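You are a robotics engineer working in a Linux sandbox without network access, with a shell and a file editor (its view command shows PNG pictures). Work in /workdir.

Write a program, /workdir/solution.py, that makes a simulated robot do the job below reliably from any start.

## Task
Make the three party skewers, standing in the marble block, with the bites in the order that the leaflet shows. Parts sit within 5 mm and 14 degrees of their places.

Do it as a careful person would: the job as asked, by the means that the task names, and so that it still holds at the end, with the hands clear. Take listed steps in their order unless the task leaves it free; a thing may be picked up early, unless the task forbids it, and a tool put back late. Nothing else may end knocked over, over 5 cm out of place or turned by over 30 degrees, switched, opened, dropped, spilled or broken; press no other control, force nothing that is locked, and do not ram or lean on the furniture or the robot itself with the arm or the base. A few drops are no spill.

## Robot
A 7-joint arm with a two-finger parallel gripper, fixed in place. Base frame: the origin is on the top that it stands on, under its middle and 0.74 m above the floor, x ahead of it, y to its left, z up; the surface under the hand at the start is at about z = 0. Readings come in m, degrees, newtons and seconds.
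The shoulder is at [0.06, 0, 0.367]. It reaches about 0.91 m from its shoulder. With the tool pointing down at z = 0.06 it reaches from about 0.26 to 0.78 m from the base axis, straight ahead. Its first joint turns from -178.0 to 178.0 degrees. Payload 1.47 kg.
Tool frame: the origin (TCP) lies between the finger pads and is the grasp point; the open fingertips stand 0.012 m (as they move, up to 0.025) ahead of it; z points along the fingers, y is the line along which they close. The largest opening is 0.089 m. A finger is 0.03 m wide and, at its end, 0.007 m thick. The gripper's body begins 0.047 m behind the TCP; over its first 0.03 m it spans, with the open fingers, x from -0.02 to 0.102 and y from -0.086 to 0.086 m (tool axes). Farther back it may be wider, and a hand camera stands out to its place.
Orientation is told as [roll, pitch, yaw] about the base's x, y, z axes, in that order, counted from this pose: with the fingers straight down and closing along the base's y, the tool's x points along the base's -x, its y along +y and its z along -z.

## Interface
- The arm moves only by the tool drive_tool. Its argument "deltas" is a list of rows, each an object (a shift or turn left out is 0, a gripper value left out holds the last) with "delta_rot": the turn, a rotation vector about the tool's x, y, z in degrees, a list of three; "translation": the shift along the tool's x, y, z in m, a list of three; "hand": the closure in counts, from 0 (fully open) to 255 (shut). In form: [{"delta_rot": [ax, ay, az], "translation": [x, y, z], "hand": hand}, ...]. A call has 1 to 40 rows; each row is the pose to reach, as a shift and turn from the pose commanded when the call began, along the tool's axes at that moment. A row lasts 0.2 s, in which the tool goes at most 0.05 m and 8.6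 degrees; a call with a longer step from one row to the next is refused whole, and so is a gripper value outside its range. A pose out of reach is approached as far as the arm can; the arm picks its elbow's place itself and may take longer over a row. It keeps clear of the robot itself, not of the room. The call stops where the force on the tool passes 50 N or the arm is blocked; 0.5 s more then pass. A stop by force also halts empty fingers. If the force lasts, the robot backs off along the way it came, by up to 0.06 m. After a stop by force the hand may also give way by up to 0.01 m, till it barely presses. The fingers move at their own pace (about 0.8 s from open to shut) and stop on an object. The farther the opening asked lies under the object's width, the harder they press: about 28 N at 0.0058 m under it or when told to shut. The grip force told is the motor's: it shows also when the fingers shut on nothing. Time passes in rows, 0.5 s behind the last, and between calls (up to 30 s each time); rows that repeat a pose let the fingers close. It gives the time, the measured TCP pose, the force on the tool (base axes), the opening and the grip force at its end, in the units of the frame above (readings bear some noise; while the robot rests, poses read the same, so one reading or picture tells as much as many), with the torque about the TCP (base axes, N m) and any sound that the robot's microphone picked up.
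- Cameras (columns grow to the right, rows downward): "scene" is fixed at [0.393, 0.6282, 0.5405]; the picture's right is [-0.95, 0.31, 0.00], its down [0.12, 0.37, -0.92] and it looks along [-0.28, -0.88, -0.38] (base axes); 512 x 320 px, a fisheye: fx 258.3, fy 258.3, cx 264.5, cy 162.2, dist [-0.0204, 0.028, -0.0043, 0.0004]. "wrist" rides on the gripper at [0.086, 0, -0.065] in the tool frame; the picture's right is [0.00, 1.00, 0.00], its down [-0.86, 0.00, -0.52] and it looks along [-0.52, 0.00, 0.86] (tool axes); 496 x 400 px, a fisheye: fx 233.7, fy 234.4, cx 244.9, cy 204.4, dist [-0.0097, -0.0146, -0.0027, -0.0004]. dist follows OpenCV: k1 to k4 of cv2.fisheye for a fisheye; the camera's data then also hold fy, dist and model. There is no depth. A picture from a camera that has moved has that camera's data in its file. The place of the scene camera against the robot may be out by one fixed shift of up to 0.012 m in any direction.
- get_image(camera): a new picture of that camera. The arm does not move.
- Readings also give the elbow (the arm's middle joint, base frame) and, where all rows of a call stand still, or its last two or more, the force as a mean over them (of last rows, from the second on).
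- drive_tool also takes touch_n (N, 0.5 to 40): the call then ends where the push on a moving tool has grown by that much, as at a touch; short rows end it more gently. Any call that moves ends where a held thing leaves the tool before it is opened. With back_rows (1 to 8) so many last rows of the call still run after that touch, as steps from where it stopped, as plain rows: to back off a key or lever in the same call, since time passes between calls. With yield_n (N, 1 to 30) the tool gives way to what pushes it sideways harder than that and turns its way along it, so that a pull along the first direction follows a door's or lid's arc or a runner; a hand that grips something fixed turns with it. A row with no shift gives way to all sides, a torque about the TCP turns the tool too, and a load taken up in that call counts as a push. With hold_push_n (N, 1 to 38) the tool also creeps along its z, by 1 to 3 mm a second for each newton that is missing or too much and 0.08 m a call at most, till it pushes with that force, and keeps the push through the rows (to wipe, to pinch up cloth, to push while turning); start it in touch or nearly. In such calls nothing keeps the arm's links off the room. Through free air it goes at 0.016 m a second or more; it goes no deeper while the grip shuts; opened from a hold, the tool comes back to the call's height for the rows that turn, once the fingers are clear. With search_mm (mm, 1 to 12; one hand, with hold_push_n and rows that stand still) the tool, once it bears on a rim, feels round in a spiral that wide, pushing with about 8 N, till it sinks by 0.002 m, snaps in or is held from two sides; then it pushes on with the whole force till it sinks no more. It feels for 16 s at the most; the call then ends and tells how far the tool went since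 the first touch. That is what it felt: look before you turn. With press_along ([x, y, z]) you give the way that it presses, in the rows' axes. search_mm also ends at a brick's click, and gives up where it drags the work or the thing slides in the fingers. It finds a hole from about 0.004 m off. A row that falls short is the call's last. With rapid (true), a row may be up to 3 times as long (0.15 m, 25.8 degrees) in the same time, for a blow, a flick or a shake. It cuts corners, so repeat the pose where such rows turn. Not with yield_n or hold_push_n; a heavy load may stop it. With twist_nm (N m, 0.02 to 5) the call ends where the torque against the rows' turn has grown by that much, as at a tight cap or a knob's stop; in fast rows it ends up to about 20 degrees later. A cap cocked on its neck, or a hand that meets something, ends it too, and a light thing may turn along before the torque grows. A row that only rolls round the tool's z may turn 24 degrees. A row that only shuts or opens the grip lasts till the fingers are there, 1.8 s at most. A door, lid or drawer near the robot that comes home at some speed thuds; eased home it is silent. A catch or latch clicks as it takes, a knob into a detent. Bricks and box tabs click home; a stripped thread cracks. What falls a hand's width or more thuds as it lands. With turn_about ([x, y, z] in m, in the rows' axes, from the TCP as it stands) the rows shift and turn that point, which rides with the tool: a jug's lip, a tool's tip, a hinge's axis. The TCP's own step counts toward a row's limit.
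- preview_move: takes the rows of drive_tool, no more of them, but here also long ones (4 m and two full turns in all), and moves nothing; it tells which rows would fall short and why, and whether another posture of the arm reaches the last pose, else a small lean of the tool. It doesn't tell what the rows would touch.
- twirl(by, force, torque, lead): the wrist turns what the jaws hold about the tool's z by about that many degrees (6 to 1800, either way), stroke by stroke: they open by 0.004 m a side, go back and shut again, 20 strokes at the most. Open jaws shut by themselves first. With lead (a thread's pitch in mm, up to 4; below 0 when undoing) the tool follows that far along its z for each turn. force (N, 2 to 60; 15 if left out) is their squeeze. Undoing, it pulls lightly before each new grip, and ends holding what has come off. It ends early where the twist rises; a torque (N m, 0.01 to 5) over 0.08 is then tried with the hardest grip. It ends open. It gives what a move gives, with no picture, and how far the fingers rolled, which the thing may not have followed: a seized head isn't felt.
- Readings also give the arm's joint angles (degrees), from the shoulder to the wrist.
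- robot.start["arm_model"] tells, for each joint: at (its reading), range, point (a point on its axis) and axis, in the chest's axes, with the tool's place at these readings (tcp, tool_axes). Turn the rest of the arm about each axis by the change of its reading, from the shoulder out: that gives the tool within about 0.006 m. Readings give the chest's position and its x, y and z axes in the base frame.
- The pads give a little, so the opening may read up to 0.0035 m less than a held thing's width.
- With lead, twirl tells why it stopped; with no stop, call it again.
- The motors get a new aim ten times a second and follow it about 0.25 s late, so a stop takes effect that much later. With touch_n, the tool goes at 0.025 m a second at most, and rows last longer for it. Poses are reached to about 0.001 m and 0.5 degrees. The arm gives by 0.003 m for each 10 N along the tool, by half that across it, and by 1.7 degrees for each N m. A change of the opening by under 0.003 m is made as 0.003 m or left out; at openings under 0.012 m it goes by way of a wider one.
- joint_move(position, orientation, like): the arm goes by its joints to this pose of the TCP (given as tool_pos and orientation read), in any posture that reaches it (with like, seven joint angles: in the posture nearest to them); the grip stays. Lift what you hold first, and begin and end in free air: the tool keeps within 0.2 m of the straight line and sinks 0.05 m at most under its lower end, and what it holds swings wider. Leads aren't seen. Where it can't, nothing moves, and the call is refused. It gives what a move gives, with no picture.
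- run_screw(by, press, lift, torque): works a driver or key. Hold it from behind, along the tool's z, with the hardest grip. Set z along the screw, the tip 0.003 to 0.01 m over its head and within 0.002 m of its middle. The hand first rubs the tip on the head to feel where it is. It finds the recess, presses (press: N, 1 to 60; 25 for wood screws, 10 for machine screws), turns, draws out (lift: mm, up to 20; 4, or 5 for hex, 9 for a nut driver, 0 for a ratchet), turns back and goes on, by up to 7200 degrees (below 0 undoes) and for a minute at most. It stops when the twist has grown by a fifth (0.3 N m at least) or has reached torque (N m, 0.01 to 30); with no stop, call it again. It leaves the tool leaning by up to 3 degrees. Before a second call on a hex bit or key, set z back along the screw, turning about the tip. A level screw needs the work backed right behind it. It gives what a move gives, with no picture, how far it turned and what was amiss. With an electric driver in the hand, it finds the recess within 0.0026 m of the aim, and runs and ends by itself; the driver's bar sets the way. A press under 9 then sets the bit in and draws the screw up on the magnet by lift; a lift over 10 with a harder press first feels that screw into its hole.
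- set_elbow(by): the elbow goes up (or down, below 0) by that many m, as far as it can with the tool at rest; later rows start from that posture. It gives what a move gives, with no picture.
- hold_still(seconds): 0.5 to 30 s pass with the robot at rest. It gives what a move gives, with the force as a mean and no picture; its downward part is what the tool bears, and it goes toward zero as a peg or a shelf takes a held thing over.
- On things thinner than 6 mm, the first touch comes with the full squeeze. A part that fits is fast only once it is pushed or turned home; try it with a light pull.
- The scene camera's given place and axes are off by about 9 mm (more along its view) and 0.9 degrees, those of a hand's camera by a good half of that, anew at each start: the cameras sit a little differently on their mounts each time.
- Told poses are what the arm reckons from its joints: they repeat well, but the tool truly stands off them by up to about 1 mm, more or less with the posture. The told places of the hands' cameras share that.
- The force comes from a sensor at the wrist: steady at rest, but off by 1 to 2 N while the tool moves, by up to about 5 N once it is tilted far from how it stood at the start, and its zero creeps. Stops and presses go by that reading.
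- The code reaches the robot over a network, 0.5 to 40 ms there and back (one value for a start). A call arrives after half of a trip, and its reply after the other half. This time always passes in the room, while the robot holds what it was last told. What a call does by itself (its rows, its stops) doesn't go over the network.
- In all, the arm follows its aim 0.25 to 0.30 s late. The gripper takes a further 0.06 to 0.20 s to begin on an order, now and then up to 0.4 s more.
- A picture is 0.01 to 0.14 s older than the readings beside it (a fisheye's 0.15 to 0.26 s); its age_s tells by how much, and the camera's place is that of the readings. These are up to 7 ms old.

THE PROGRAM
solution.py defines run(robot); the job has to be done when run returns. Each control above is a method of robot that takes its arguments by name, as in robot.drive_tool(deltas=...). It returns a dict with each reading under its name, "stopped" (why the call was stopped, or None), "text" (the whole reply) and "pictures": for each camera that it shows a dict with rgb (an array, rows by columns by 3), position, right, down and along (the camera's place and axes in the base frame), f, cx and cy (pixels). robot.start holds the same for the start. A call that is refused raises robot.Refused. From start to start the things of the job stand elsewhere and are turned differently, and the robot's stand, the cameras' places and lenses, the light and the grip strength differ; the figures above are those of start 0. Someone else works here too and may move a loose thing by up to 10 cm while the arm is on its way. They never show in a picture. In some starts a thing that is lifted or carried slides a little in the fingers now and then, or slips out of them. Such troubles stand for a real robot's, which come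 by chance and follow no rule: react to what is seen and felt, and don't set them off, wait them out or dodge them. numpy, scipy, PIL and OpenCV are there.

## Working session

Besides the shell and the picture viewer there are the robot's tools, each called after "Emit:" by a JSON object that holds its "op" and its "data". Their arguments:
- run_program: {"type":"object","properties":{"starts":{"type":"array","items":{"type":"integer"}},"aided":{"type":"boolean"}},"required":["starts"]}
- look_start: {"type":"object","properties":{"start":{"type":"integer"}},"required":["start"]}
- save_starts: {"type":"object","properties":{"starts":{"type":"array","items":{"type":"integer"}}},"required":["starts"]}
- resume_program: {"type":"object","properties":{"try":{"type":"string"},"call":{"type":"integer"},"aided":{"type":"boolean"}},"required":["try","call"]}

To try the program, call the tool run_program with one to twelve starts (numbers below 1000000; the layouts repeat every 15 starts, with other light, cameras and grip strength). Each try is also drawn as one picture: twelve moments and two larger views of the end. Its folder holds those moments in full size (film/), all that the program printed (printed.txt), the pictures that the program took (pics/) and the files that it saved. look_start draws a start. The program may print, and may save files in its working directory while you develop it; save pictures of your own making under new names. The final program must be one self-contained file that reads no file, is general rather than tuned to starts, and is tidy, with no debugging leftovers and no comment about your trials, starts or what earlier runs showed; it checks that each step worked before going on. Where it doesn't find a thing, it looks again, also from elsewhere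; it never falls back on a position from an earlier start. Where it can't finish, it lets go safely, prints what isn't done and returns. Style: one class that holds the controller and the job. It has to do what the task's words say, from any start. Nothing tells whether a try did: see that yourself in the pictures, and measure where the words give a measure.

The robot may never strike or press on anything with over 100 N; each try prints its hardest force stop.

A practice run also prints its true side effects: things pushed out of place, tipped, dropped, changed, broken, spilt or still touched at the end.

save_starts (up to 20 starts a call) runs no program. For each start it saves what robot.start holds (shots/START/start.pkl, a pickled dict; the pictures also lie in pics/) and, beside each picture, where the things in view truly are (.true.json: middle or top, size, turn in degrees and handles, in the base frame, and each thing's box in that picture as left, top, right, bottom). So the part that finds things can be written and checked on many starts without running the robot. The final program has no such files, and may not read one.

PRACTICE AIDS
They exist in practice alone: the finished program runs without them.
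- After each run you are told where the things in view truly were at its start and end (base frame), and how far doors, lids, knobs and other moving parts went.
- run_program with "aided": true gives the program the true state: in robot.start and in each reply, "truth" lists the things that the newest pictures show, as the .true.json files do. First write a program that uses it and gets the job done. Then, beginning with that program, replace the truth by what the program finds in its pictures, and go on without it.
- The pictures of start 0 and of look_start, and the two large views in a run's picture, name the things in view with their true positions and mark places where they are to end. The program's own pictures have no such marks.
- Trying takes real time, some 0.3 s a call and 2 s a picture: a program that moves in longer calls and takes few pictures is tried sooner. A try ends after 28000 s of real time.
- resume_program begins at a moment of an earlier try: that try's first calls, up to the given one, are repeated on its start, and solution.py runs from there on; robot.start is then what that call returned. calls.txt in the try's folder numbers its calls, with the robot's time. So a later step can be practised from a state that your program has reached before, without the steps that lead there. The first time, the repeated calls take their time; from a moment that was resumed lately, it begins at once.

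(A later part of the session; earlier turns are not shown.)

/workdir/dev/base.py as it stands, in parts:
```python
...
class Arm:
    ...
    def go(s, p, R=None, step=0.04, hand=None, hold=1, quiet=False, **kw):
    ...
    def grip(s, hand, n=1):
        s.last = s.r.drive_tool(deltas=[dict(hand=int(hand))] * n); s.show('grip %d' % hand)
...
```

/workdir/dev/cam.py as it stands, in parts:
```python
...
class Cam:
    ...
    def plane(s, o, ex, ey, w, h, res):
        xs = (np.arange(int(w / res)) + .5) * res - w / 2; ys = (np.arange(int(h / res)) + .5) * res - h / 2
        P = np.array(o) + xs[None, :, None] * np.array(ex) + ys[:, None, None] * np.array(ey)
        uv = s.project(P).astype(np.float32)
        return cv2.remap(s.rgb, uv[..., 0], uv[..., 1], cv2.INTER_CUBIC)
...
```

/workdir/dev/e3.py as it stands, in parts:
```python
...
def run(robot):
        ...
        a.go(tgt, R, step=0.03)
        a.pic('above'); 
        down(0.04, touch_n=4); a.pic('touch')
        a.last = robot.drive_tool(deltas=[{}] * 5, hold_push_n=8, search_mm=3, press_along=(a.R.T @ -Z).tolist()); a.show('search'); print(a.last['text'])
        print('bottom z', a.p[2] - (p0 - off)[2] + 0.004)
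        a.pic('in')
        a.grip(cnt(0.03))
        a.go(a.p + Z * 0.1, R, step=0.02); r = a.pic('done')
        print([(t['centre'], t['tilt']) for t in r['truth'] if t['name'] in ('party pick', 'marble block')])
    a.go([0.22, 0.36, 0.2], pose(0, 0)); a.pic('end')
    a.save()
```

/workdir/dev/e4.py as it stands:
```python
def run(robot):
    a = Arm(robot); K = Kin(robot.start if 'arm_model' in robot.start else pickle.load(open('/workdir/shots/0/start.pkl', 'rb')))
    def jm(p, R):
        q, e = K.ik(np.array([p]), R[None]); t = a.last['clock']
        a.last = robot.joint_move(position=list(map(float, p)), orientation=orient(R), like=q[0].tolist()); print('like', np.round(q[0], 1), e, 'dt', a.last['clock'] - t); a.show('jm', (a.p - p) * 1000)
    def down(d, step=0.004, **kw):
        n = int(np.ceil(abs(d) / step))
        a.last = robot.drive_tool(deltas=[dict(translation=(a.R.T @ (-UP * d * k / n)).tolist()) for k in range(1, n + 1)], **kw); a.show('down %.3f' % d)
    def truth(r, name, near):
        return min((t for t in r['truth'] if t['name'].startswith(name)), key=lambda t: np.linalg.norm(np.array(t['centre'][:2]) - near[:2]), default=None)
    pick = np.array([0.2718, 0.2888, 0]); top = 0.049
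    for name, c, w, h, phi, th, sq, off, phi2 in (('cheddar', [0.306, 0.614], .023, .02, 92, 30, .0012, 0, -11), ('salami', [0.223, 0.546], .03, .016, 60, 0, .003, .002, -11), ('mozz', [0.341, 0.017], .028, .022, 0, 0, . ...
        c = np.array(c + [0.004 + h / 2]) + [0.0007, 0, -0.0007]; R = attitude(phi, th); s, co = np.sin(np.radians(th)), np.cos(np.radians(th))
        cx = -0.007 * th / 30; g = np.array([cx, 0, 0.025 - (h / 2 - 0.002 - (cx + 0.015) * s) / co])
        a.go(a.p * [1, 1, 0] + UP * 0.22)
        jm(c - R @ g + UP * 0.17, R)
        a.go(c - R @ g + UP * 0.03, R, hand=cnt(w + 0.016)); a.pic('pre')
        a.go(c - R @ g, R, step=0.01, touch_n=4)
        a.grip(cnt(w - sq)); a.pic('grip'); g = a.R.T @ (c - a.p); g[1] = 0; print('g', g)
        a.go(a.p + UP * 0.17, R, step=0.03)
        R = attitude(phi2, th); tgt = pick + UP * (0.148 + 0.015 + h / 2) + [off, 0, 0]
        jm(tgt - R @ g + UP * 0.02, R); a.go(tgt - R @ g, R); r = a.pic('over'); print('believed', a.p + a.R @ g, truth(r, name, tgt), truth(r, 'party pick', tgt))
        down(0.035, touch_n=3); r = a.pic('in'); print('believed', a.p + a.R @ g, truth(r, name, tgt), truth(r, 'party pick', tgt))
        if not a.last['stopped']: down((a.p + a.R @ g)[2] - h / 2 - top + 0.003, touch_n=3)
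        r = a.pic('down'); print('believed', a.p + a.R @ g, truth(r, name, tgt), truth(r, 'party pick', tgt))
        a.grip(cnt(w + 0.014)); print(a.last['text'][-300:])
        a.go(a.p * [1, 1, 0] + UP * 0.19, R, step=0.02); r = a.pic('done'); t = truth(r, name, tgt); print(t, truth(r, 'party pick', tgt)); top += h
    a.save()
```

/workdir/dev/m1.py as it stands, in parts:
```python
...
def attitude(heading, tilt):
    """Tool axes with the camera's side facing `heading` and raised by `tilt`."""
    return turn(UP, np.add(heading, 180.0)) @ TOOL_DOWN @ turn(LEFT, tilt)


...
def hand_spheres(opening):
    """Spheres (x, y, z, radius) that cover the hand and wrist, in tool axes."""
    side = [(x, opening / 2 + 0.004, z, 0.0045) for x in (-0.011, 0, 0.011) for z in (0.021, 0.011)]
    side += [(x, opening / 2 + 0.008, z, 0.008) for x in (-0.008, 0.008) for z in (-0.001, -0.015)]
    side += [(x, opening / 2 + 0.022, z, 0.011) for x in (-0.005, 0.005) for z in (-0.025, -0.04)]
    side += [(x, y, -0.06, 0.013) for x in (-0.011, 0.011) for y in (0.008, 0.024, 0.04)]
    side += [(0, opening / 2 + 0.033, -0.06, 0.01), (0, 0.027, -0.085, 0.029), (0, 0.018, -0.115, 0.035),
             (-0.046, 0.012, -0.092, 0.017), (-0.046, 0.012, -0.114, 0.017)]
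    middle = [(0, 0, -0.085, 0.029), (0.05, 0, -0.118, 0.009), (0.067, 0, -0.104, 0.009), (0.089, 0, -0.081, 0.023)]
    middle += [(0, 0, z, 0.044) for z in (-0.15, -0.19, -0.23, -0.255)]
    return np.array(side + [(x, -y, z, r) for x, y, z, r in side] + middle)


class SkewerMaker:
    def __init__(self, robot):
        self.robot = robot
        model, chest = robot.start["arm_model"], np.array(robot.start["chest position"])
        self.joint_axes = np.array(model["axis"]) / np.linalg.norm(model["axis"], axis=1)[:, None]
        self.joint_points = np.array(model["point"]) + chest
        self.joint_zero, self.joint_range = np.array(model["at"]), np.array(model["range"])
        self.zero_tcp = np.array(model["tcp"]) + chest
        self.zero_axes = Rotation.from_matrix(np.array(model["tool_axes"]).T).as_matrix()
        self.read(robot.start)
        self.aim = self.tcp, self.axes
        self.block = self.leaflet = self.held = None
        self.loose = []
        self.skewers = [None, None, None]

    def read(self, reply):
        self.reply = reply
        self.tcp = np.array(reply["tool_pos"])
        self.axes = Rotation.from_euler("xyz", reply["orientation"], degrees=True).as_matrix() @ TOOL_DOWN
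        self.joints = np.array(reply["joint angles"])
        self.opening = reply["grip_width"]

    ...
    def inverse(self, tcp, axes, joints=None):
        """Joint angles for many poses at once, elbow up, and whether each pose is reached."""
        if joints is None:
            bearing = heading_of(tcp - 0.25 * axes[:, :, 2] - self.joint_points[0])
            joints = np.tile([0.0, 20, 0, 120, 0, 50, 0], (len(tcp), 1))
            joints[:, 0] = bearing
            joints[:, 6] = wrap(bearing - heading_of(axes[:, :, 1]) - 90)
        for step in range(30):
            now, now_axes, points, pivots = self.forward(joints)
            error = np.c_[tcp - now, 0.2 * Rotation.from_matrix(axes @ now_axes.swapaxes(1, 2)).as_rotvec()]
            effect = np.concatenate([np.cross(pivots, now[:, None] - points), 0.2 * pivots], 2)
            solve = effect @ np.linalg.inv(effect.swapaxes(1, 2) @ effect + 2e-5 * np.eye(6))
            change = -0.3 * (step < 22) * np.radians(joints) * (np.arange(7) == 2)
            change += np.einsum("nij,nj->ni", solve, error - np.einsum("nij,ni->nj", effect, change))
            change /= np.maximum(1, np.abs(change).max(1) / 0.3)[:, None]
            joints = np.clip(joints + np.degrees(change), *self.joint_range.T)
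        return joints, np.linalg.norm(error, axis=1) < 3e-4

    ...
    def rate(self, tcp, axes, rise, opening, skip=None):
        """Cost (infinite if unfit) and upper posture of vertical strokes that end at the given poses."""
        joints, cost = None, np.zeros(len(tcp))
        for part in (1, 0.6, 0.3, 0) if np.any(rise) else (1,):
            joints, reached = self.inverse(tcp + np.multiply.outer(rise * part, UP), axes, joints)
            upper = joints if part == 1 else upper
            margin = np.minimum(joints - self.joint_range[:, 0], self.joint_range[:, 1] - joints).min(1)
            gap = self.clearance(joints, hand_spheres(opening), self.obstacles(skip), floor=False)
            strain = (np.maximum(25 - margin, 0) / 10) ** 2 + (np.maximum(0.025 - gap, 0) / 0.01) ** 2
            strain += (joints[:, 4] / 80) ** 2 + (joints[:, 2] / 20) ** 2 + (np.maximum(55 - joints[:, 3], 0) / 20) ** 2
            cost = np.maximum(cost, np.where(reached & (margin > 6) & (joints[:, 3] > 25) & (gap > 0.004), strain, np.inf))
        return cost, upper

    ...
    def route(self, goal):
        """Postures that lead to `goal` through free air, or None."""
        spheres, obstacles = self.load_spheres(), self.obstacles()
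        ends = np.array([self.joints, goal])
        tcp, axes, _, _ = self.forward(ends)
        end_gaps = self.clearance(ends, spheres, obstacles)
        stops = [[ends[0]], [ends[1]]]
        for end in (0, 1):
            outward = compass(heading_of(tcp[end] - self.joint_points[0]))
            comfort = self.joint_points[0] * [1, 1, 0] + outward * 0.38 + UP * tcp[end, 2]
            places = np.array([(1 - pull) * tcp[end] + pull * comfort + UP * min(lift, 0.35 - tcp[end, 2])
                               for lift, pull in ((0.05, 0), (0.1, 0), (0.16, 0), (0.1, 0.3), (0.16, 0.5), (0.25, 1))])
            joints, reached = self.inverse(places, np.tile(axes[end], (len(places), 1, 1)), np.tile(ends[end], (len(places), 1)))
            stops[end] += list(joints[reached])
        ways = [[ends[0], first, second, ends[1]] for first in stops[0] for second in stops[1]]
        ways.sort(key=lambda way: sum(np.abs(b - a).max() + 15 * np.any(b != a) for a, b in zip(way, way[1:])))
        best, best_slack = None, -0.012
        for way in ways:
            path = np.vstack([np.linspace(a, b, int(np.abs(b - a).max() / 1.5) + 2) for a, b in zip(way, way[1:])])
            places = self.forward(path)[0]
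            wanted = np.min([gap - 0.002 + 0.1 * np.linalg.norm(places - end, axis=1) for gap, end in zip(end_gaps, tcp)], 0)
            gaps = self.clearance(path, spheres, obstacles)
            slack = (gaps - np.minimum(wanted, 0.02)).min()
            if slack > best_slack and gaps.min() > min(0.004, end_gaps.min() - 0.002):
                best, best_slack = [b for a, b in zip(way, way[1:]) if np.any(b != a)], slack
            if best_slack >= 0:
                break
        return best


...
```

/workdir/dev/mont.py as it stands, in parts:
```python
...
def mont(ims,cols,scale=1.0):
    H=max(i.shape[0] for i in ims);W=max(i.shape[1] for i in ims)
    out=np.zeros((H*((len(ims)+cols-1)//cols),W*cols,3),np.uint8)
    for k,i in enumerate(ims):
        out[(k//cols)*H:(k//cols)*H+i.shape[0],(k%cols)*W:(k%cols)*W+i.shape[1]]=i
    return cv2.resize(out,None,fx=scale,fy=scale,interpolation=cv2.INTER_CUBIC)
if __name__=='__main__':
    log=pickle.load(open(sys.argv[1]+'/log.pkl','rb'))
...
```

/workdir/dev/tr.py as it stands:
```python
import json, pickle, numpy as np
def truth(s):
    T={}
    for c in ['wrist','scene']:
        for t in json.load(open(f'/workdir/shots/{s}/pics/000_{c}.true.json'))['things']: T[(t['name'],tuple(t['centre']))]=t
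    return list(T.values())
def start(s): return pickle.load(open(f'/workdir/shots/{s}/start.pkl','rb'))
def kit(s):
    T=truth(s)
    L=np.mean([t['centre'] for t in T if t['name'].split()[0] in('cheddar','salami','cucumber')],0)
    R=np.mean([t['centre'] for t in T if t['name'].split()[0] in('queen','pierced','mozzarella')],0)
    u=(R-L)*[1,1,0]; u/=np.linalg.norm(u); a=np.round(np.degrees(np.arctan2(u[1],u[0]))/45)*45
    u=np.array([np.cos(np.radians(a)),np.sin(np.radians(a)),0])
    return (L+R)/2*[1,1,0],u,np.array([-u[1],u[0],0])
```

```bash
cd /workdir; cat > dev/t_near2.py <<'E'
import sys; sys.path.insert(0,'/workdir/dev')
from tr import *
for s in range(15):
    T={}
    for k in range(s,55,15):
        for t in truth(k): T[(t['name'],tuple(np.round(t['centre'],2)))]=t
    T=[t for t in T.values() if t['name'].split()[0] in('cheddar','salami','cucumber','queen','pierced','mozzarella','party') and 'leaflet' not in t['name']]
    o,u,v=kit(s)
    d=sorted((round(np.hypot(t['centre'][0]-0.06,t['centre'][1]),3),t['name'].split()[0],t['centre'][:2]) for t in T)
    print(s,len(T),np.round(o[:2],3),round(np.degrees(np.arctan2(u[1],u[0]))),d[:3],d[-1])
E
python3 dev/t_near2.py
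```

```text
0 15 [0.279 0.348] -90 [(np.float64(0.192), 'pierced', [0.251, 0.015]), (np.float64(0.207), 'mozzarella', [0.25, 0.081]), (np.float64(0.239), 'queen', [0.249, 0.147])] (np.float64(0.752), 'party', [0.39, 0.676])
1 15 [ 0.264 -0.152] -90 [(np.float64(0.159), 'salami', [0.21, 0.053]), (np.float64(0.187), 'cucumber', [0.204, 0.119]), (np.float64(0.231), 'cheddar', [0.199, 0.184])] (np.float64(0.561), 'mozzarella', [0.323, -0.495])
2 15 [ 0.444 -0.05 ] -45 [(np.float64(0.189), 'cheddar', [0.184, 0.143]), (np.float64(0.196), 'cucumber', [0.231, 0.096]), (np.float64(0.222), 'salami', [0.277, 0.049])] (np.float64(0.689), 'mozzarella', [0.707, -0.236])
3 15 [0.449 0.075] -135 [(np.float64(0.201), 'pierced', [0.202, -0.142]), (np.float64(0.212), 'mozzarella', [0.249, -0.095]), (np.float64(0.24), 'queen', [0.295, -0.047])] (np.float64(0.71), 'party', [0.74, 0.205])
4 15 [ 0.447 -0.065] -45 [(np.float64(0.171), 'cheddar', [0.182, 0.12]), (np.float64(0.188), 'cucumber', [0.232, 0.077]), (np.float64(0.226), 'salami', [0.283, 0.035])] (np.float64(0.699), 'mozzarella', [0.714, -0.247])
5 15 [ 0.472 -0.087] -45 [(np.float64(0.168), 'cheddar', [0.2, 0.093]), (np.float64(0.195), 'cucumber', [0.249, 0.049]), (np.float64(0.238), 'salami', [0.298, 0.006])] (np.float64(0.736), 'mozzarella', [0.746, -0.266])
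6 15 [0.454 0.277] 0 [(np.float64(0.238), 'cheddar', [0.14, 0.224]), (np.float64(0.268), 'cucumber', [0.206, 0.225]), (np.float64(0.311), 'salami', [0.272, 0.227])] (np.float64(0.784), 'mozzarella', [0.772, 0.327])
7 15 [ 0.446 -0.042] -45 [(np.float64(0.185), 'cheddar', [0.174, 0.146]), (np.float64(0.19), 'cucumber', [0.222, 0.1]), (np.float64(0.217), 'salami', [0.27, 0.055])] (np.float64(0.698), 'mozzarella', [0.719, -0.23])
8 15 [0.264 0.149] -90 [(np.float64(0.185), 'queen', [0.235, -0.061]), (np.float64(0.221), 'mozzarella', [0.241, -0.127]), (np.float64(0.269), 'pierced', [0.247, -0.193])] (np.float64(0.58), 'party', [0.362, 0.495])
9 15 [ 0.454 -0.062] -45 [(np.float64(0.174), 'cheddar', [0.188, 0.118]), (np.float64(0.189), 'cucumber', [0.235, 0.072]), (np.float64(0.225), 'salami', [0.283, 0.026])] (np.float64(0.706), 'mozzarella', [0.722, -0.244])
10 15 [ 0.444 -0.064] -45 [(np.float64(0.17), 'cheddar', [0.17, 0.129]), (np.float64(0.174), 'cucumber', [0.214, 0.08]), (np.float64(0.2), 'salami', [0.258, 0.031])] (np.float64(0.708), 'mozzarella', [0.721, -0.253])
11 15 [ 0.475 -0.082] -45 [(np.float64(0.166), 'cheddar', [0.195, 0.097]), (np.float64(0.194), 'cucumber', [0.246, 0.054]), (np.float64(0.236), 'salami', [0.296, 0.012])] (np.float64(0.743), 'mozzarella', [0.754, -0.265])
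12 15 [ 0.276 -0.359] -90 [(np.float64(0.173), 'cheddar', [0.231, -0.029]), (np.float64(0.196), 'cucumber', [0.231, -0.095]), (np.float64(0.235), 'salami', [0.231, -0.161])] (np.float64(0.738), 'mozzarella', [0.338, -0.684])
13 15 [0.267 0.354] -90 [(np.float64(0.192), 'pierced', [0.251, 0.017]), (np.float64(0.199), 'mozzarella', [0.241, 0.082]), (np.float64(0.225), 'queen', [0.23, 0.147])] (np.float64(0.752), 'party', [0.374, 0.683])
14 15 [ 0.467 -0.088] -45 [(np.float64(0.173), 'cheddar', [0.194, 0.11]), (np.float64(0.188), 'cucumber', [0.238, 0.062]), (np.float64(0.223), 'salami', [0.283, 0.013])] (np.float64(0.74), 'mozzarella', [0.741, -0.29])
```

```bash
cd /workdir; python3 - <<'E'
import sys; sys.path.insert(0,'dev')
from tr import *; from mont import mont; import cv2
ims=[]
for s in (10,25,40,6,21,36):
    st=start(s); ims.append(st['pictures']['wrist']['rgb'][:,:,::-1]); print(s,st['tool_pos'],st['orientation'])
cv2.imwrite('v/m.png',mont(ims,3,1.2))
ims=[]
for s in (10,25,40,6,21,36):
    st=start(s); ims.append(st['pictures']['scene']['rgb'][:,:,::-1])
cv2.imwrite('v/m1.png',mont(ims,3,1.2))
E
```

```text
10 [0.3458, -0.2586, 0.2503] [0.0, 0.0, 0.1]
25 [0.4352, -0.1573, 0.3086] [0.0, 0.0, -0.1]
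40 [0.4247, 0.0337, 0.3452] [0.1, -0.2, 0.0]
6 [0.086, 0.3568, 0.2564] [0.0, 0.0, 0.0]
21 [0.3125, 0.2392, 0.2726] [0.1, -0.1, -0.1]
36 [0.534, 0.0133, 0.2536] [0.0, 0.0, 0.0]
```

View /workdir/v/m.png

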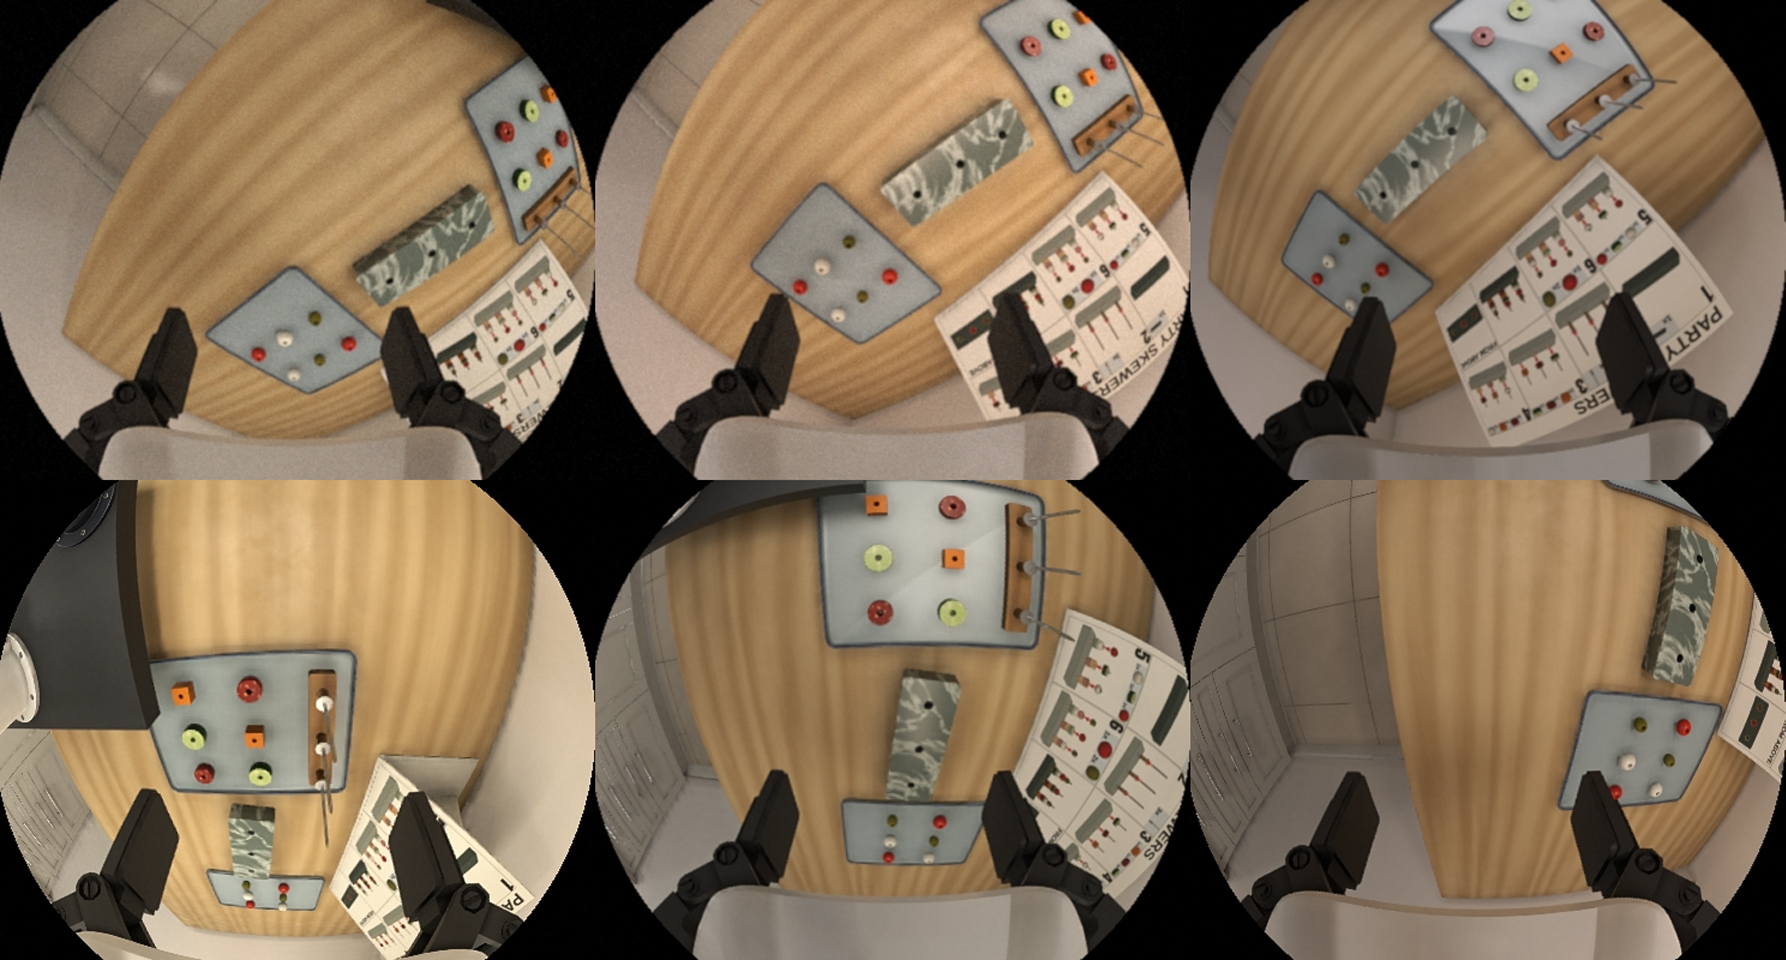

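View /workdir/v/m1.png

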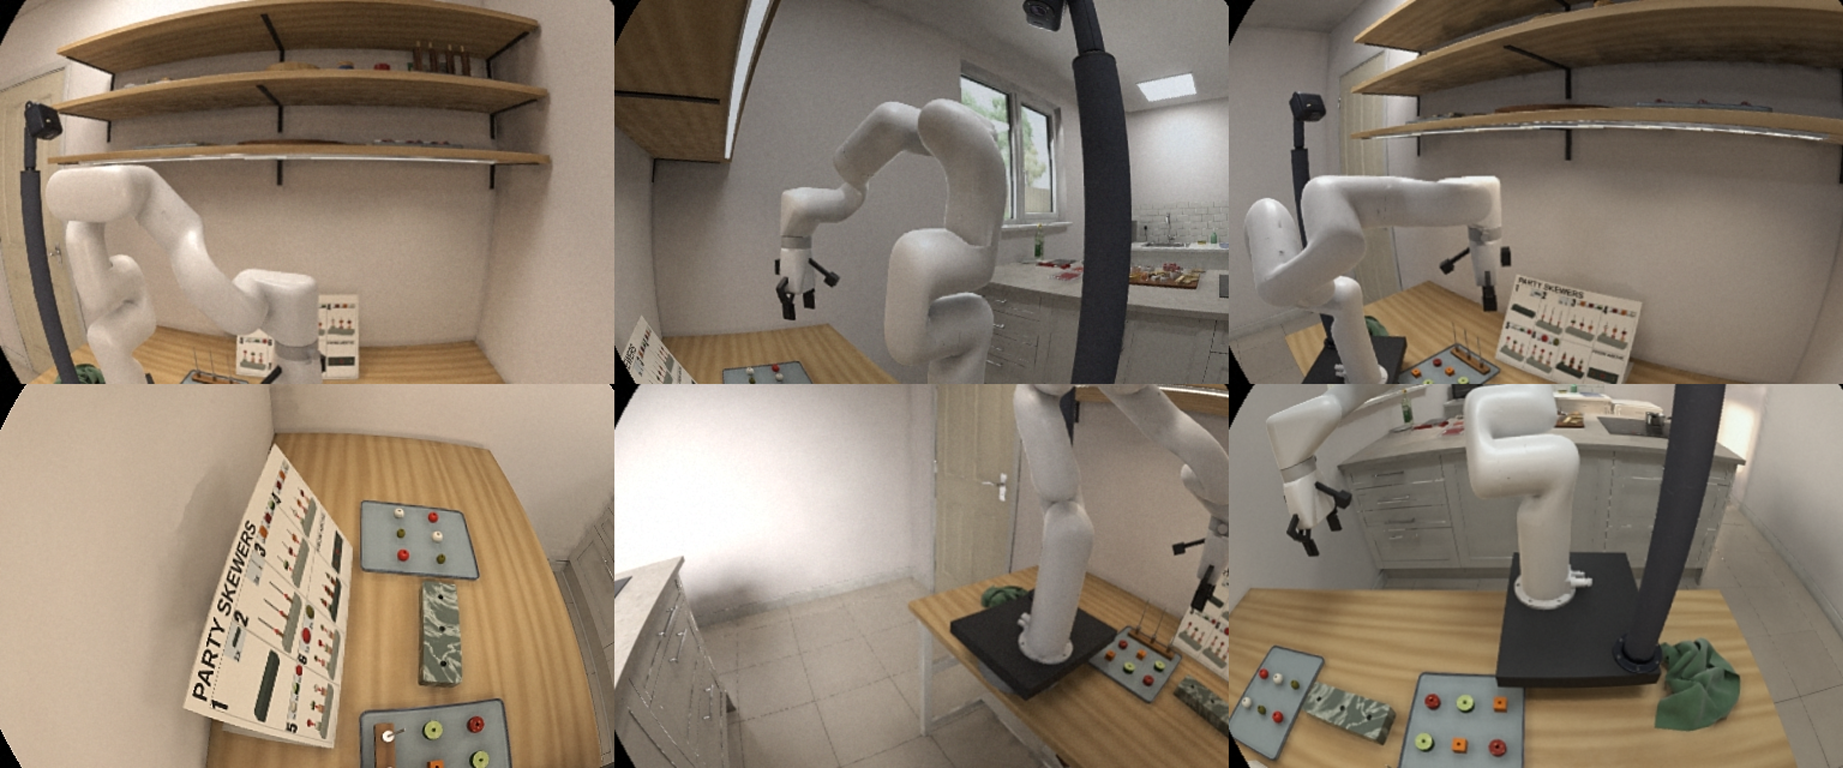

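```bash
cd /workdir; python3 - <<'E'
import sys; sys.path.insert(0,'dev')
from tr import *; from cam import *; from mont import mont; import cv2
ims=[]
for s,c,z in ((36,'scene',0.1),(36,'scene',0.075),(6,'wrist',0.1),(6,'wrist',0.075)):
    C=Cam(start(s)['pictures'][c]); im=C.plane([0,0.05,z],[1,0,0],[0,-1,0],0.44,0.5,0.001)[:,:,::-1].copy()
    im=np.clip(255*(im/255.)**0.55,0,255).astype(np.uint8)
    for x in np.arange(-0.2,0.21,0.05):
        for y in np.arange(-0.15,0.3,0.05): cv2.circle(im,(int((x+0.22)*1000),int((0.3-y)*1000)),1,(0,255,255),-1)
    cv2.rectangle(im,(int((-0.136+0.22)*1000),int((0.3-0.205)*1000)),(int((0.136+0.22)*1000),int((0.3+0.136)*1000)),(0,0,255),1)
    ims.append(im)
cv2.imwrite('v/m.png',mont(ims,4,1.0))
E
```

```text
(no output)
```

View /workdir/v/m.png

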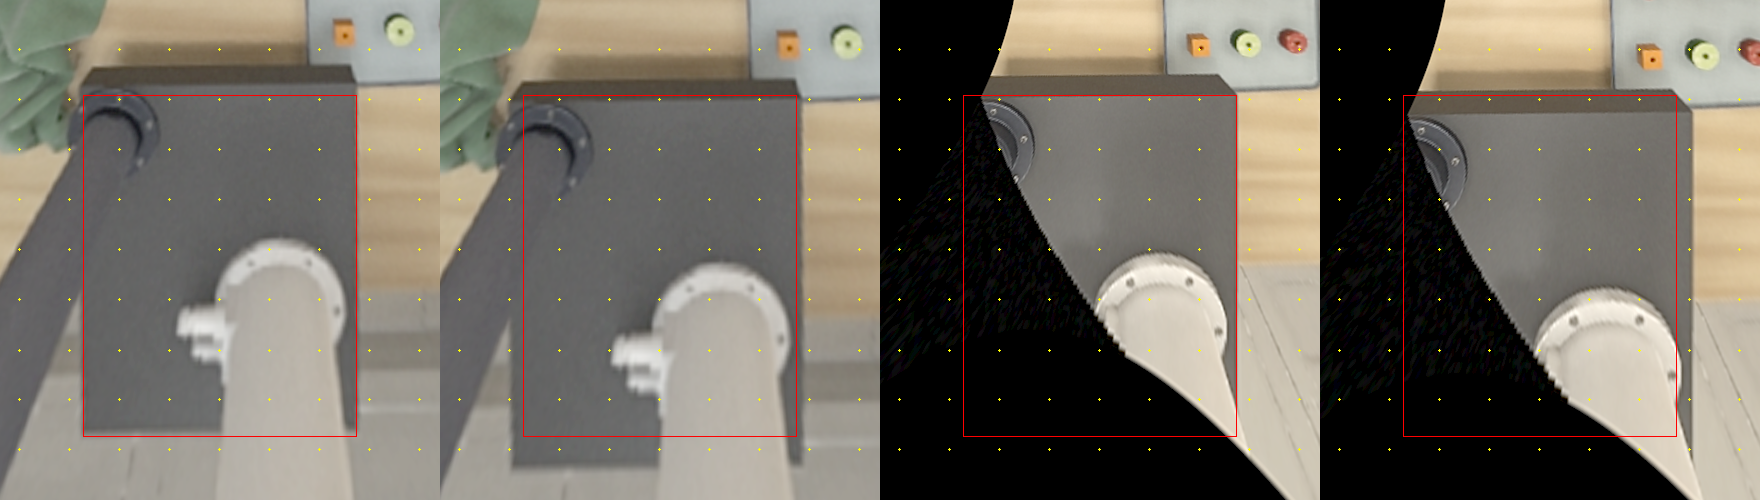

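```bash
cd /workdir; cat > dev/m2.py <<'E'
from types import SimpleNamespace as Record

import cv2
import numpy as np
from scipy.ndimage import map_coordinates
from scipy.optimize import least_squares
from scipy.spatial.transform import Rotation

AHEAD, LEFT, UP = np.eye(3)
FLAT = np.array([1.0, 1.0, 0.0])
TOOL_DOWN = np.diag([-1.0, 1.0, -1.0])
FULL_OPENING = 0.0887
FINGERTIP = 0.025
FINGER_HALF_WIDTH = 0.015
PALM = -0.047
CAMERA_IN_TOOL = np.array([0.086, 0.0, -0.065])

TRAY_FLOOR = 0.004
BLOCK_HALF = np.array([0.105, 0.0375, 0.016])
BLOCK_TOP = 0.032
HOLE_PITCH, HOLE_RADIUS, HOLE_FLOOR = 0.0702, 0.0064, 0.008
PICK_LENGTH, GUARD_TOP = 0.14, 0.04
PICK_TIP = HOLE_FLOOR + PICK_LENGTH
SIZES = {"cheddar": (0.023, 0.020), "salami": (0.030, 0.016), "cucumber": (0.033, 0.016),
         "tomato": (0.028, 0.023), "mozzarella": (0.028, 0.022), "olive": (0.021, 0.021),
         "pick": (0.004, PICK_LENGTH)}
LEAFLET_HALF = np.array([0.21, 0.15])
LEAFLET_SLOPE = 60.5
BITE_TILTS = {30: 0, 38: 1, 20: 3, -30: 4, -20: 5, 10: 6, -38: 6, 0: 7, -10: 7, 50: 7, 60: 8, 70: 10}
PICK_TILTS = {0: 0, 10: 0.5, 20: 1.5, -10: 1.5, 30: 2.5, -20: 3, -35: 6, 60: 8, 70: 10}


def turn(axis, degrees):
    cross = np.cross(np.eye(3), axis)
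    angle = np.radians(degrees)[..., None, None]
    return np.eye(3) + np.sin(angle) * cross + (1 - np.cos(angle)) * (cross @ cross)


def compass(heading):
    return turn(UP, heading) @ AHEAD


def heading_of(vector):
    return np.degrees(np.arctan2(vector[..., 1], vector[..., 0]))


def wrap(degrees, period=360.0):
    return (degrees + period / 2) % period - period / 2


def length(vector):
    return np.linalg.norm(vector, axis=-1)


def attitude(heading, tilt):
    """Tool axes with the camera's side facing `heading` and raised by `tilt`."""
    return turn(UP, np.add(heading, 180.0)) @ TOOL_DOWN @ turn(LEFT, tilt)


def box(centre, half, axes=np.eye(3)):
    return np.asarray(centre, float), np.asarray(half, float), axes


def hand_spheres(opening):
    """Spheres (x, y, z, radius) that cover the hand and wrist, in tool axes."""
    side = [(x, opening / 2 + 0.004, z, 0.0045) for x in (-0.011, 0, 0.011) for z in (0.021, 0.011)]
    side += [(x, opening / 2 + 0.008, z, 0.008) for x in (-0.008, 0.008) for z in (-0.001, -0.015)]
    side += [(x, opening / 2 + 0.022, z, 0.011) for x in (-0.005, 0.005) for z in (-0.025, -0.04)]
    side += [(x, y, -0.06, 0.013) for x in (-0.01, 0.01) for y in (0.008, 0.024, 0.04)]
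    side += [(0, opening / 2 + 0.033, -0.06, 0.01), (0, 0.027, -0.085, 0.029), (0, 0.018, -0.115, 0.035),
             (-0.046, 0.012, -0.092, 0.017), (-0.046, 0.012, -0.114, 0.017)]
    middle = [(0, 0, -0.085, 0.029), (0.05, 0, -0.118, 0.009), (0.067, 0, -0.104, 0.009), (0.089, 0, -0.081, 0.023)]
    middle += [(0, 0, z, 0.044) for z in (-0.15, -0.19, -0.23, -0.255)]
    return np.array(side + [(x, -y, z, r) for x, y, z, r in side] + middle)


class Setback(Exception):
    """A step did not work out; the job looks again and takes it up anew."""


class SkewerMaker:
    def __init__(self, robot):
        self.robot = robot
        model, chest = robot.start["arm_model"], np.array(robot.start["chest position"])
        self.joint_axes = np.array(model["axis"]) / length(model["axis"])[:, None]
        self.joint_points = np.array(model["point"]) + chest
        self.joint_zero, self.joint_range = np.array(model["at"]), np.array(model["range"])
        self.zero_tcp = np.array(model["tcp"]) + chest
        self.zero_axes = Rotation.from_matrix(np.array(model["tool_axes"]).T).as_matrix()
        self.shoulder = self.joint_points[0]
        self.random = np.random.default_rng(0)
        self.read(robot.start)
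        self.aim, self.aim_axes = self.tcp, self.axes
        self.block = self.leaflet = self.held = None
        self.loose = []
        self.skewers = [None, None, None]

    # Kinematics and planning

    def forward(self, joints):
        axes, shift = np.tile(np.eye(3), (len(joints), 1, 1)), np.zeros((len(joints), 3))
        points, pivots = [], []
        for j in range(7):
            points.append(axes @ self.joint_points[j] + shift)
            pivots.append(axes @ self.joint_axes[j])
            axes = axes @ turn(self.joint_axes[j], joints[:, j] - self.joint_zero[j])
            shift = points[-1] - axes @ self.joint_points[j]
        return axes @ self.zero_tcp + shift, axes @ self.zero_axes, np.stack(points, 1), np.stack(pivots, 1)

    def inverse(self, tcp, axes, joints=None):
        """Joint angles for many poses at once, elbow up, and whether each pose is reached."""
        steps = 10
        if joints is None:
            bearing = heading_of(tcp - 0.25 * axes[:, :, 2] - self.shoulder)
            joints, steps = np.tile([0.0, 20, 0, 120, 0, 50, 0], (len(tcp), 1)), 24
            joints[:, 0] = bearing
            joints[:, 6] = wrap(bearing - heading_of(axes[:, :, 1]) - 90)
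        for left in range(steps, 0, -1):
            now, now_axes, points, pivots = self.forward(joints)
            error = np.c_[tcp - now, 0.1 * np.cross(now_axes, axes, axis=1).sum(2)]
            effect = np.concatenate([np.cross(pivots, now[:, None] - points), 0.2 * pivots], 2)
            solve = effect @ np.linalg.inv(effect.swapaxes(1, 2) @ effect + 2e-5 * np.eye(6))
            change = -0.3 * (left > 10) * np.radians(joints) * (np.arange(7) == 2)
            change += np.einsum("nij,nj->ni", solve, error - np.einsum("nij,ni->nj", effect, change))
            change /= np.maximum(1, np.abs(change).max(1) / 0.3)[:, None]
            joints = np.clip(joints + np.degrees(change), *self.joint_range.T)
        return joints, length(error) < 3e-4

    def hole(self, slot):
        return self.block.centre + compass(self.block.heading) * HOLE_PITCH * (slot - 1)

    def stack_top(self, slot):
        return HOLE_FLOOR + GUARD_TOP + sum(SIZES[kind][1] for kind in self.skewers[slot])

    def obstacles(self, skip=None):
        """Boxes round the robot's stand, the room and all things but `skip`, a thing or a slot."""
        found = [box([0, 0.0345, 0.085], [0.138, 0.173, 0.017]), box([0, 0.02, 0.035], [0.12, 0.14, 0.04]),
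                 box([-0.105, 0.167, 0.5], [0.035, 0.035, 0.5]), box(self.shoulder * [1, 1, 0.7], [0.058, 0.058, 0.18])]
        if self.leaflet:
            foot, flat = self.leaflet.foot, turn(UP, self.leaflet.heading)
            slope = flat @ turn(AHEAD, LEAFLET_SLOPE)
            found += [box(foot + slope @ [0, 0.15, -0.02], [0.22, 0.165, 0.03], slope),
                      box(foot + flat @ [0, 0.15, 0.1], [0.22, 0.06, 0.1], flat),
                      box(foot + flat @ [0, 1.19, 0], [3, 1, 2], flat),
                      box(foot + flat @ [1.66, 0, 0], [1, 3, 2], flat),
                      box(foot + flat @ [0, 0.85, 1.2], [3, 1, 0.5], flat)]
        if self.block:
            flat = turn(UP, self.block.heading)
            found.append(box(self.block.centre + UP * BLOCK_HALF[2], BLOCK_HALF, flat))
            for slot, stack in enumerate(self.skewers):
                if stack is not None and skip is not slot:
                    for half_width, top in ((0.004, PICK_TIP), (0.015, self.stack_top(slot))):
                        found.append(box(self.hole(slot) + UP * top / 2, [half_width, half_width, top / 2], flat))
        for thing in self.loose:
            if thing is not skip and thing is not self.held:
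                width, height = SIZES[thing.kind]
                found.append(box(thing.centre, np.maximum([width / 2, width / 2, height / 2], 0.004), thing.frame))
        return found

    def clearance(self, joints, spheres, obstacles, fingers_low=False):
        """Least distance of the hand and forearm from the table and the obstacles, for many postures."""
        tcp, axes, points, _ = self.forward(joints)
        forearm = [points[:, 3] + (points[:, 4] - points[:, 3]) * part for part in (0, 0.35, 0.7, 1)]
        centres = np.concatenate([tcp[:, None] + spheres[:, :3] @ axes.swapaxes(1, 2), np.stack(forearm, 1)], 1)
        radii = np.r_[spheres[:, 3], 0.05, 0.055, 0.055, 0.05]
        gaps = np.where(fingers_low & (radii < 0.012), 1.0, centres[..., 2] - radii - 0.011)
        for centre, half, frame in obstacles:
            beyond = np.abs((centres - centre) @ frame) - half
            gaps = np.minimum(gaps, length(np.maximum(beyond, 0)) + np.minimum(beyond.max(2), 0) - radii)
        return gaps.min(1)

    def rate(self, tcp, axes, rise, opening, skip=None):
        """Cost (infinite if unfit) and upper posture of vertical strokes that end at the given poses."""
        upper, reached = self.inverse(tcp + UP * rise, axes)
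        cost, joints = np.where(reached, 0.0, np.inf), upper.copy()
        for part in (1, 0.8, 0.6, 0.4, 0.2, 0) if rise else (0,):
            alive = np.isfinite(cost)
            if not alive.any():
                break
            joints[alive], reached = self.inverse(tcp[alive] + UP * rise * part, axes[alive], joints[alive])
            posture = joints[alive]
            margin = np.minimum(posture - self.joint_range[:, 0], self.joint_range[:, 1] - posture).min(1)
            gap = self.clearance(posture, hand_spheres(opening), self.obstacles(skip), fingers_low=True)
            strain = (np.maximum(25 - margin, 0) / 10) ** 2 + (np.maximum(0.025 - gap, 0) / 0.01) ** 2
            strain += (posture[:, 4] / 80) ** 2 + (posture[:, 2] / 20) ** 2 + (np.maximum(55 - posture[:, 3], 0) / 20) ** 2
            fit = reached & (margin > 6) & (posture[:, 3] > 25) & (gap > 0.003)
            cost[alive] = np.maximum(cost[alive], np.where(fit, strain, np.inf))
        return cost, upper

    def grip_point(self, thing, axes):
        """Where the thing's middle is to sit in the hand, in tool axes: as deep as the table lets the fingers go."""
        rise = axes[2]
        if thing.kind == "pick" and thing.frame[2, 2] > 0.7:
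            return np.array([0, 0, 0.014]) - axes.T @ thing.frame[:, 2] * 0.042
        across = -0.007 * np.clip(rise[0] / 0.5, -1, 1)
        room = thing.centre[2] - thing.floor - 0.0025 - (FINGER_HALF_WIDTH - abs(across)) * abs(rise[0])
        return np.array([across, 0, FINGERTIP + room / rise[2]])

    def lowest(self, kind, slot, grip, tilt):
        """Height to which a held thing's middle can be led down before it is seated or the tip nears the palm."""
        if kind == "pick":
            return HOLE_FLOOR + PICK_LENGTH / 2
        seated = self.stack_top(slot) + SIZES[kind][1] / 2
        if abs(grip[0] + (grip[2] - PALM) * np.tan(np.radians(tilt))) > 0.03:
            return seated
        return max(seated, PICK_TIP - (grip[2] - PALM - 0.006) / np.cos(np.radians(tilt)))

    def plan_place(self, kind, slot, grip, tilt):
        """Best heading and posture for bringing a held thing down at a slot."""
        swings = np.arange(0, 360, 90 if kind == "cheddar" else 15)
        axes = attitude(self.block.heading + swings, tilt)
        low = self.lowest(kind, slot, grip, tilt)
        rise = 0.045 if kind == "pick" else PICK_TIP + 0.035 - low
        cost, joints = self.rate(self.hole(slot) + UP * low - axes @ grip, axes, rise, SIZES[kind][0] + 0.012, slot)
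        cost += np.abs(wrap(swings - 90, 180)) / 20
        best = cost.argmin()
        return Record(cost=cost[best], axes=axes[best], joints=joints[best], low=low, swing=swings[best])

    def plan_grasp(self, thing, slot):
        """Ways to take a thing from which it can go straight to its slot, the best first."""
        kind, plans = thing.kind, []
        opening, rise = (0.024, 0.05) if kind == "pick" else (SIZES[kind][0] + 0.014, 0.06)
        headings = np.arange(0, 360, 90 if kind == "cheddar" else 15)
        frames = [thing.frame] + ([] if kind == "pick" else [thing.frame @ turn(AHEAD, 180)])
        for tilt, penalty in (PICK_TILTS if kind == "pick" else BITE_TILTS).items():
            axes = np.concatenate([frame @ attitude(headings, tilt) for frame in frames])
            axes = axes[(axes[:, 2, 2] < -0.52) & (np.abs(axes[:, 2, 1]) < 0.14)]
            if len(axes) == 0 or any(plan.cost < penalty + 2 for plan in plans):
                continue
            grips = np.array([self.grip_point(thing, one) for one in axes])
            cost, joints = self.rate(thing.centre - np.einsum("nij,nj->ni", axes, grips), axes, rise, opening, thing)
            if np.isfinite(cost).any():
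                place = self.plan_place(kind, slot, grips[cost.argmin()], tilt)
                cost += place.cost + penalty + np.abs(joints - place.joints).max(1) / 150
                plans += [Record(cost=cost[k], axes=axes[k], grip=grips[k], joints=joints[k], tilt=tilt,
                                 opening=opening, rise=rise, place=place) for k in np.flatnonzero(np.isfinite(cost))]
        return sorted(plans, key=lambda plan: plan.cost)

    def load_spheres(self):
        spheres = hand_spheres(self.opening)
        if self.held is None:
            return spheres
        if self.held.kind == "pick":
            load = [(*(self.held.grip + self.held.in_hand[:, 2] * h), 0.009) for h in np.arange(-0.061, 0, 0.015)]
            return np.vstack([spheres, load])
        return np.vstack([spheres, [*self.held.grip, SIZES[self.held.kind][0] / 2]])

    def route(self, goal):
        """Postures that lead to `goal` through free air, or None."""
        spheres, obstacles = self.load_spheres(), self.obstacles()
        ends = np.array([self.joints, goal])
        tcp, axes, _, _ = self.forward(ends)
        end_gaps = self.clearance(ends, spheres, obstacles)
        stops = [ends[0], ends[1]]
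        for end in (0, 1):
            comfort = self.shoulder * FLAT + compass(heading_of(tcp[end] - self.shoulder)) * 0.38 + UP * tcp[end, 2]
            places = np.array([(1 - pull) * tcp[end] + pull * comfort + UP * min(lift, 0.35 - tcp[end, 2])
                               for lift, pull in ((0.05, 0), (0.1, 0), (0.16, 0), (0.03, 0.3), (0.1, 0.3), (0.16, 0.5), (0.25, 1))])
            joints, reached = self.inverse(places, np.tile(axes[end], (len(places), 1, 1)), np.tile(ends[end], (len(places), 1)))
            stops += list(joints[reached])
        middle = ends.mean(0) * [1, 0, 0, 0, 0, 0, 1]
        stops += [middle + [0, lean, 0, bend, 0, 180 + lean - bend, 0] for lean, bend in ((5, 140), (-10, 130), (-5, 115))]
        stops = np.array(stops)
        effort = np.abs(stops[:, None] - stops).max(2) + 20
        checked = set()
        while True:
            way = self.cheapest(effort)
            legs = [leg for leg in zip(way, way[1:]) if leg not in checked] if way else []
            if not legs:
                return way and list(stops[way[1:]])
            for a, b in legs:
                path = np.linspace(stops[a], stops[b], int(np.abs(stops[b] - stops[a]).max() / 1.5) + 2)
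                places = self.forward(path)[0]
                wanted = np.min([gap - 0.002 + 0.1 * length(places - end) for gap, end in zip(end_gaps, tcp)], 0)
                gaps = self.clearance(path, spheres, obstacles)
                lack = (np.minimum(wanted, 0.025) - gaps).max()
                unfit = lack > 0.012 or gaps.min() < min(0.006, end_gaps.min() - 0.002)
                effort[a, b] += np.inf if unfit else 2e4 * max(lack, 0)
                checked.add((a, b))

    @staticmethod
    def cheapest(effort):
        """The cheapest chain of stops from stop 0 to stop 1."""
        _, before = dijkstra(effort, indices=0, return_predecessors=True)
        way = [1]
        while before[way[0]] >= 0:
            way.insert(0, before[way[0]])
        return way if way[0] == 0 else None

from scipy.sparse.csgraph import dijkstra
E
cat > dev/t_plan.py <<'E'
import sys,time; sys.path.insert(0,'/workdir/dev')
from m2 import *; from tr import *
NAMES={'cheddar cube':'cheddar','salami chunk':'salami','cucumber chunk':'cucumber','pierced tomato':'tomato','mozzarella pearl':'mozzarella','queen olive':'olive','party pick':'pick'}
RECIPE=[['cucumber','mozzarella','tomato','olive'],['salami','cheddar','cucumber','tomato'],['cheddar','salami','mozzarella','olive']]
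def alltruth(s):
    T=[]
    for k in range(s%15,55,15):
        for t in truth(k):
            if not any(x['name']==t['name'] and np.linalg.norm(np.subtract(x['centre'],t['centre']))<0.01 for x in T): T.append(t)
    return T
if __name__=='__main__':
  for s in eval(sys.argv[1]):
    st=start(s); M=SkewerMaker(Record(start=st)); T=alltruth(s); o,u,v=kit(s)
    b=[t for t in T if t['name']=='marble block'][0]
    M.block=Record(centre=np.array(b['centre'])*[1,1,0],heading=b['yaw']); M.leaflet=Record(foot=o+0.18*v,heading=heading_of(u))
    M.loose=[Record(kind=NAMES[t['name']],centre=np.array(t['centre']),frame=turn(UP,t['yaw']),floor=0.004) for t in T if t['name'] in NAMES]
    out=[];t0=time.time()
    for kind,slot in [('pick',k) for k in range(3)]+[(RECIPE[k][l],k) for l in range(4) for k in range(3)]:
        c=[t for t in M.loose if t.kind==kind]
        if not c: continue
        th=min(c,key=lambda t:np.linalg.norm(t.centre-M.block.centre)); P=M.plan_grasp(th,slot)
        if not P: out.append(f'{kind[:4]} NONE {th.centre[:2]}')
        else:
            p=P[0]; M.opening=p.opening; r1=M.route(p.joints); M.joints=p.joints; M.held=th; th.grip=p.grip; th.in_hand=attitude(0,p.tilt).T; r2=M.route(p.place.joints); M.joints=p.place.joints; M.held=None
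            out.append(f'{kind[:4]} c{p.cost:.1f}/{p.place.cost:.1f} t{p.tilt} s{p.place.swing} r{len(r1) if r1 else None}{len(r2) if r2 else None}')
            if kind=='pick':
                tp,ax,_,_=M.forward(M.joints[None]); M.joints=M.inverse(tp+UP*0.02,ax,M.joints[None])[0][0]
        M.loose=[t for t in M.loose if t is not th]
        if kind=='pick': M.skewers[slot]=[]
        else: M.skewers[slot].append(kind)
    print(s,round(time.time()-t0,1),' | '.join(out))
E
OMP_NUM_THREADS=1 python3 dev/t_plan.py "range(0,15,2)" > /tmp/a.txt & OMP_NUM_THREADS=1 python3 dev/t_plan.py "range(1,15,2)" > /tmp/b.txt; wait; cat /tmp/a.txt /tmp/b.txt
```

```text
Traceback (most recent call last):
  File "/workdir/dev/t_plan.py", line 13, in <module>
    st=start(s); M=SkewerMaker(Record(start=st)); T=alltruth(s); o,u,v=kit(s)
                   ~~~~~~~~~~~^^^^^^^^^^^^^^^^^^
  File "/workdir/dev/m2.py", line 92, in __init__
    self.read(robot.start)
    ^^^^^^^^^
AttributeError: 'SkewerMaker' object has no attribute 'read'
Traceback (most recent call last):
  File "/workdir/dev/t_plan.py", line 13, in <module>
    st=start(s); M=SkewerMaker(Record(start=st)); T=alltruth(s); o,u,v=kit(s)
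                   ~~~~~~~~~~~^^^^^^^^^^^^^^^^^^
  File "/workdir/dev/m2.py", line 92, in __init__
    self.read(robot.start)
    ^^^^^^^^^
AttributeError: 'SkewerMaker' object has no attribute 'read'
```

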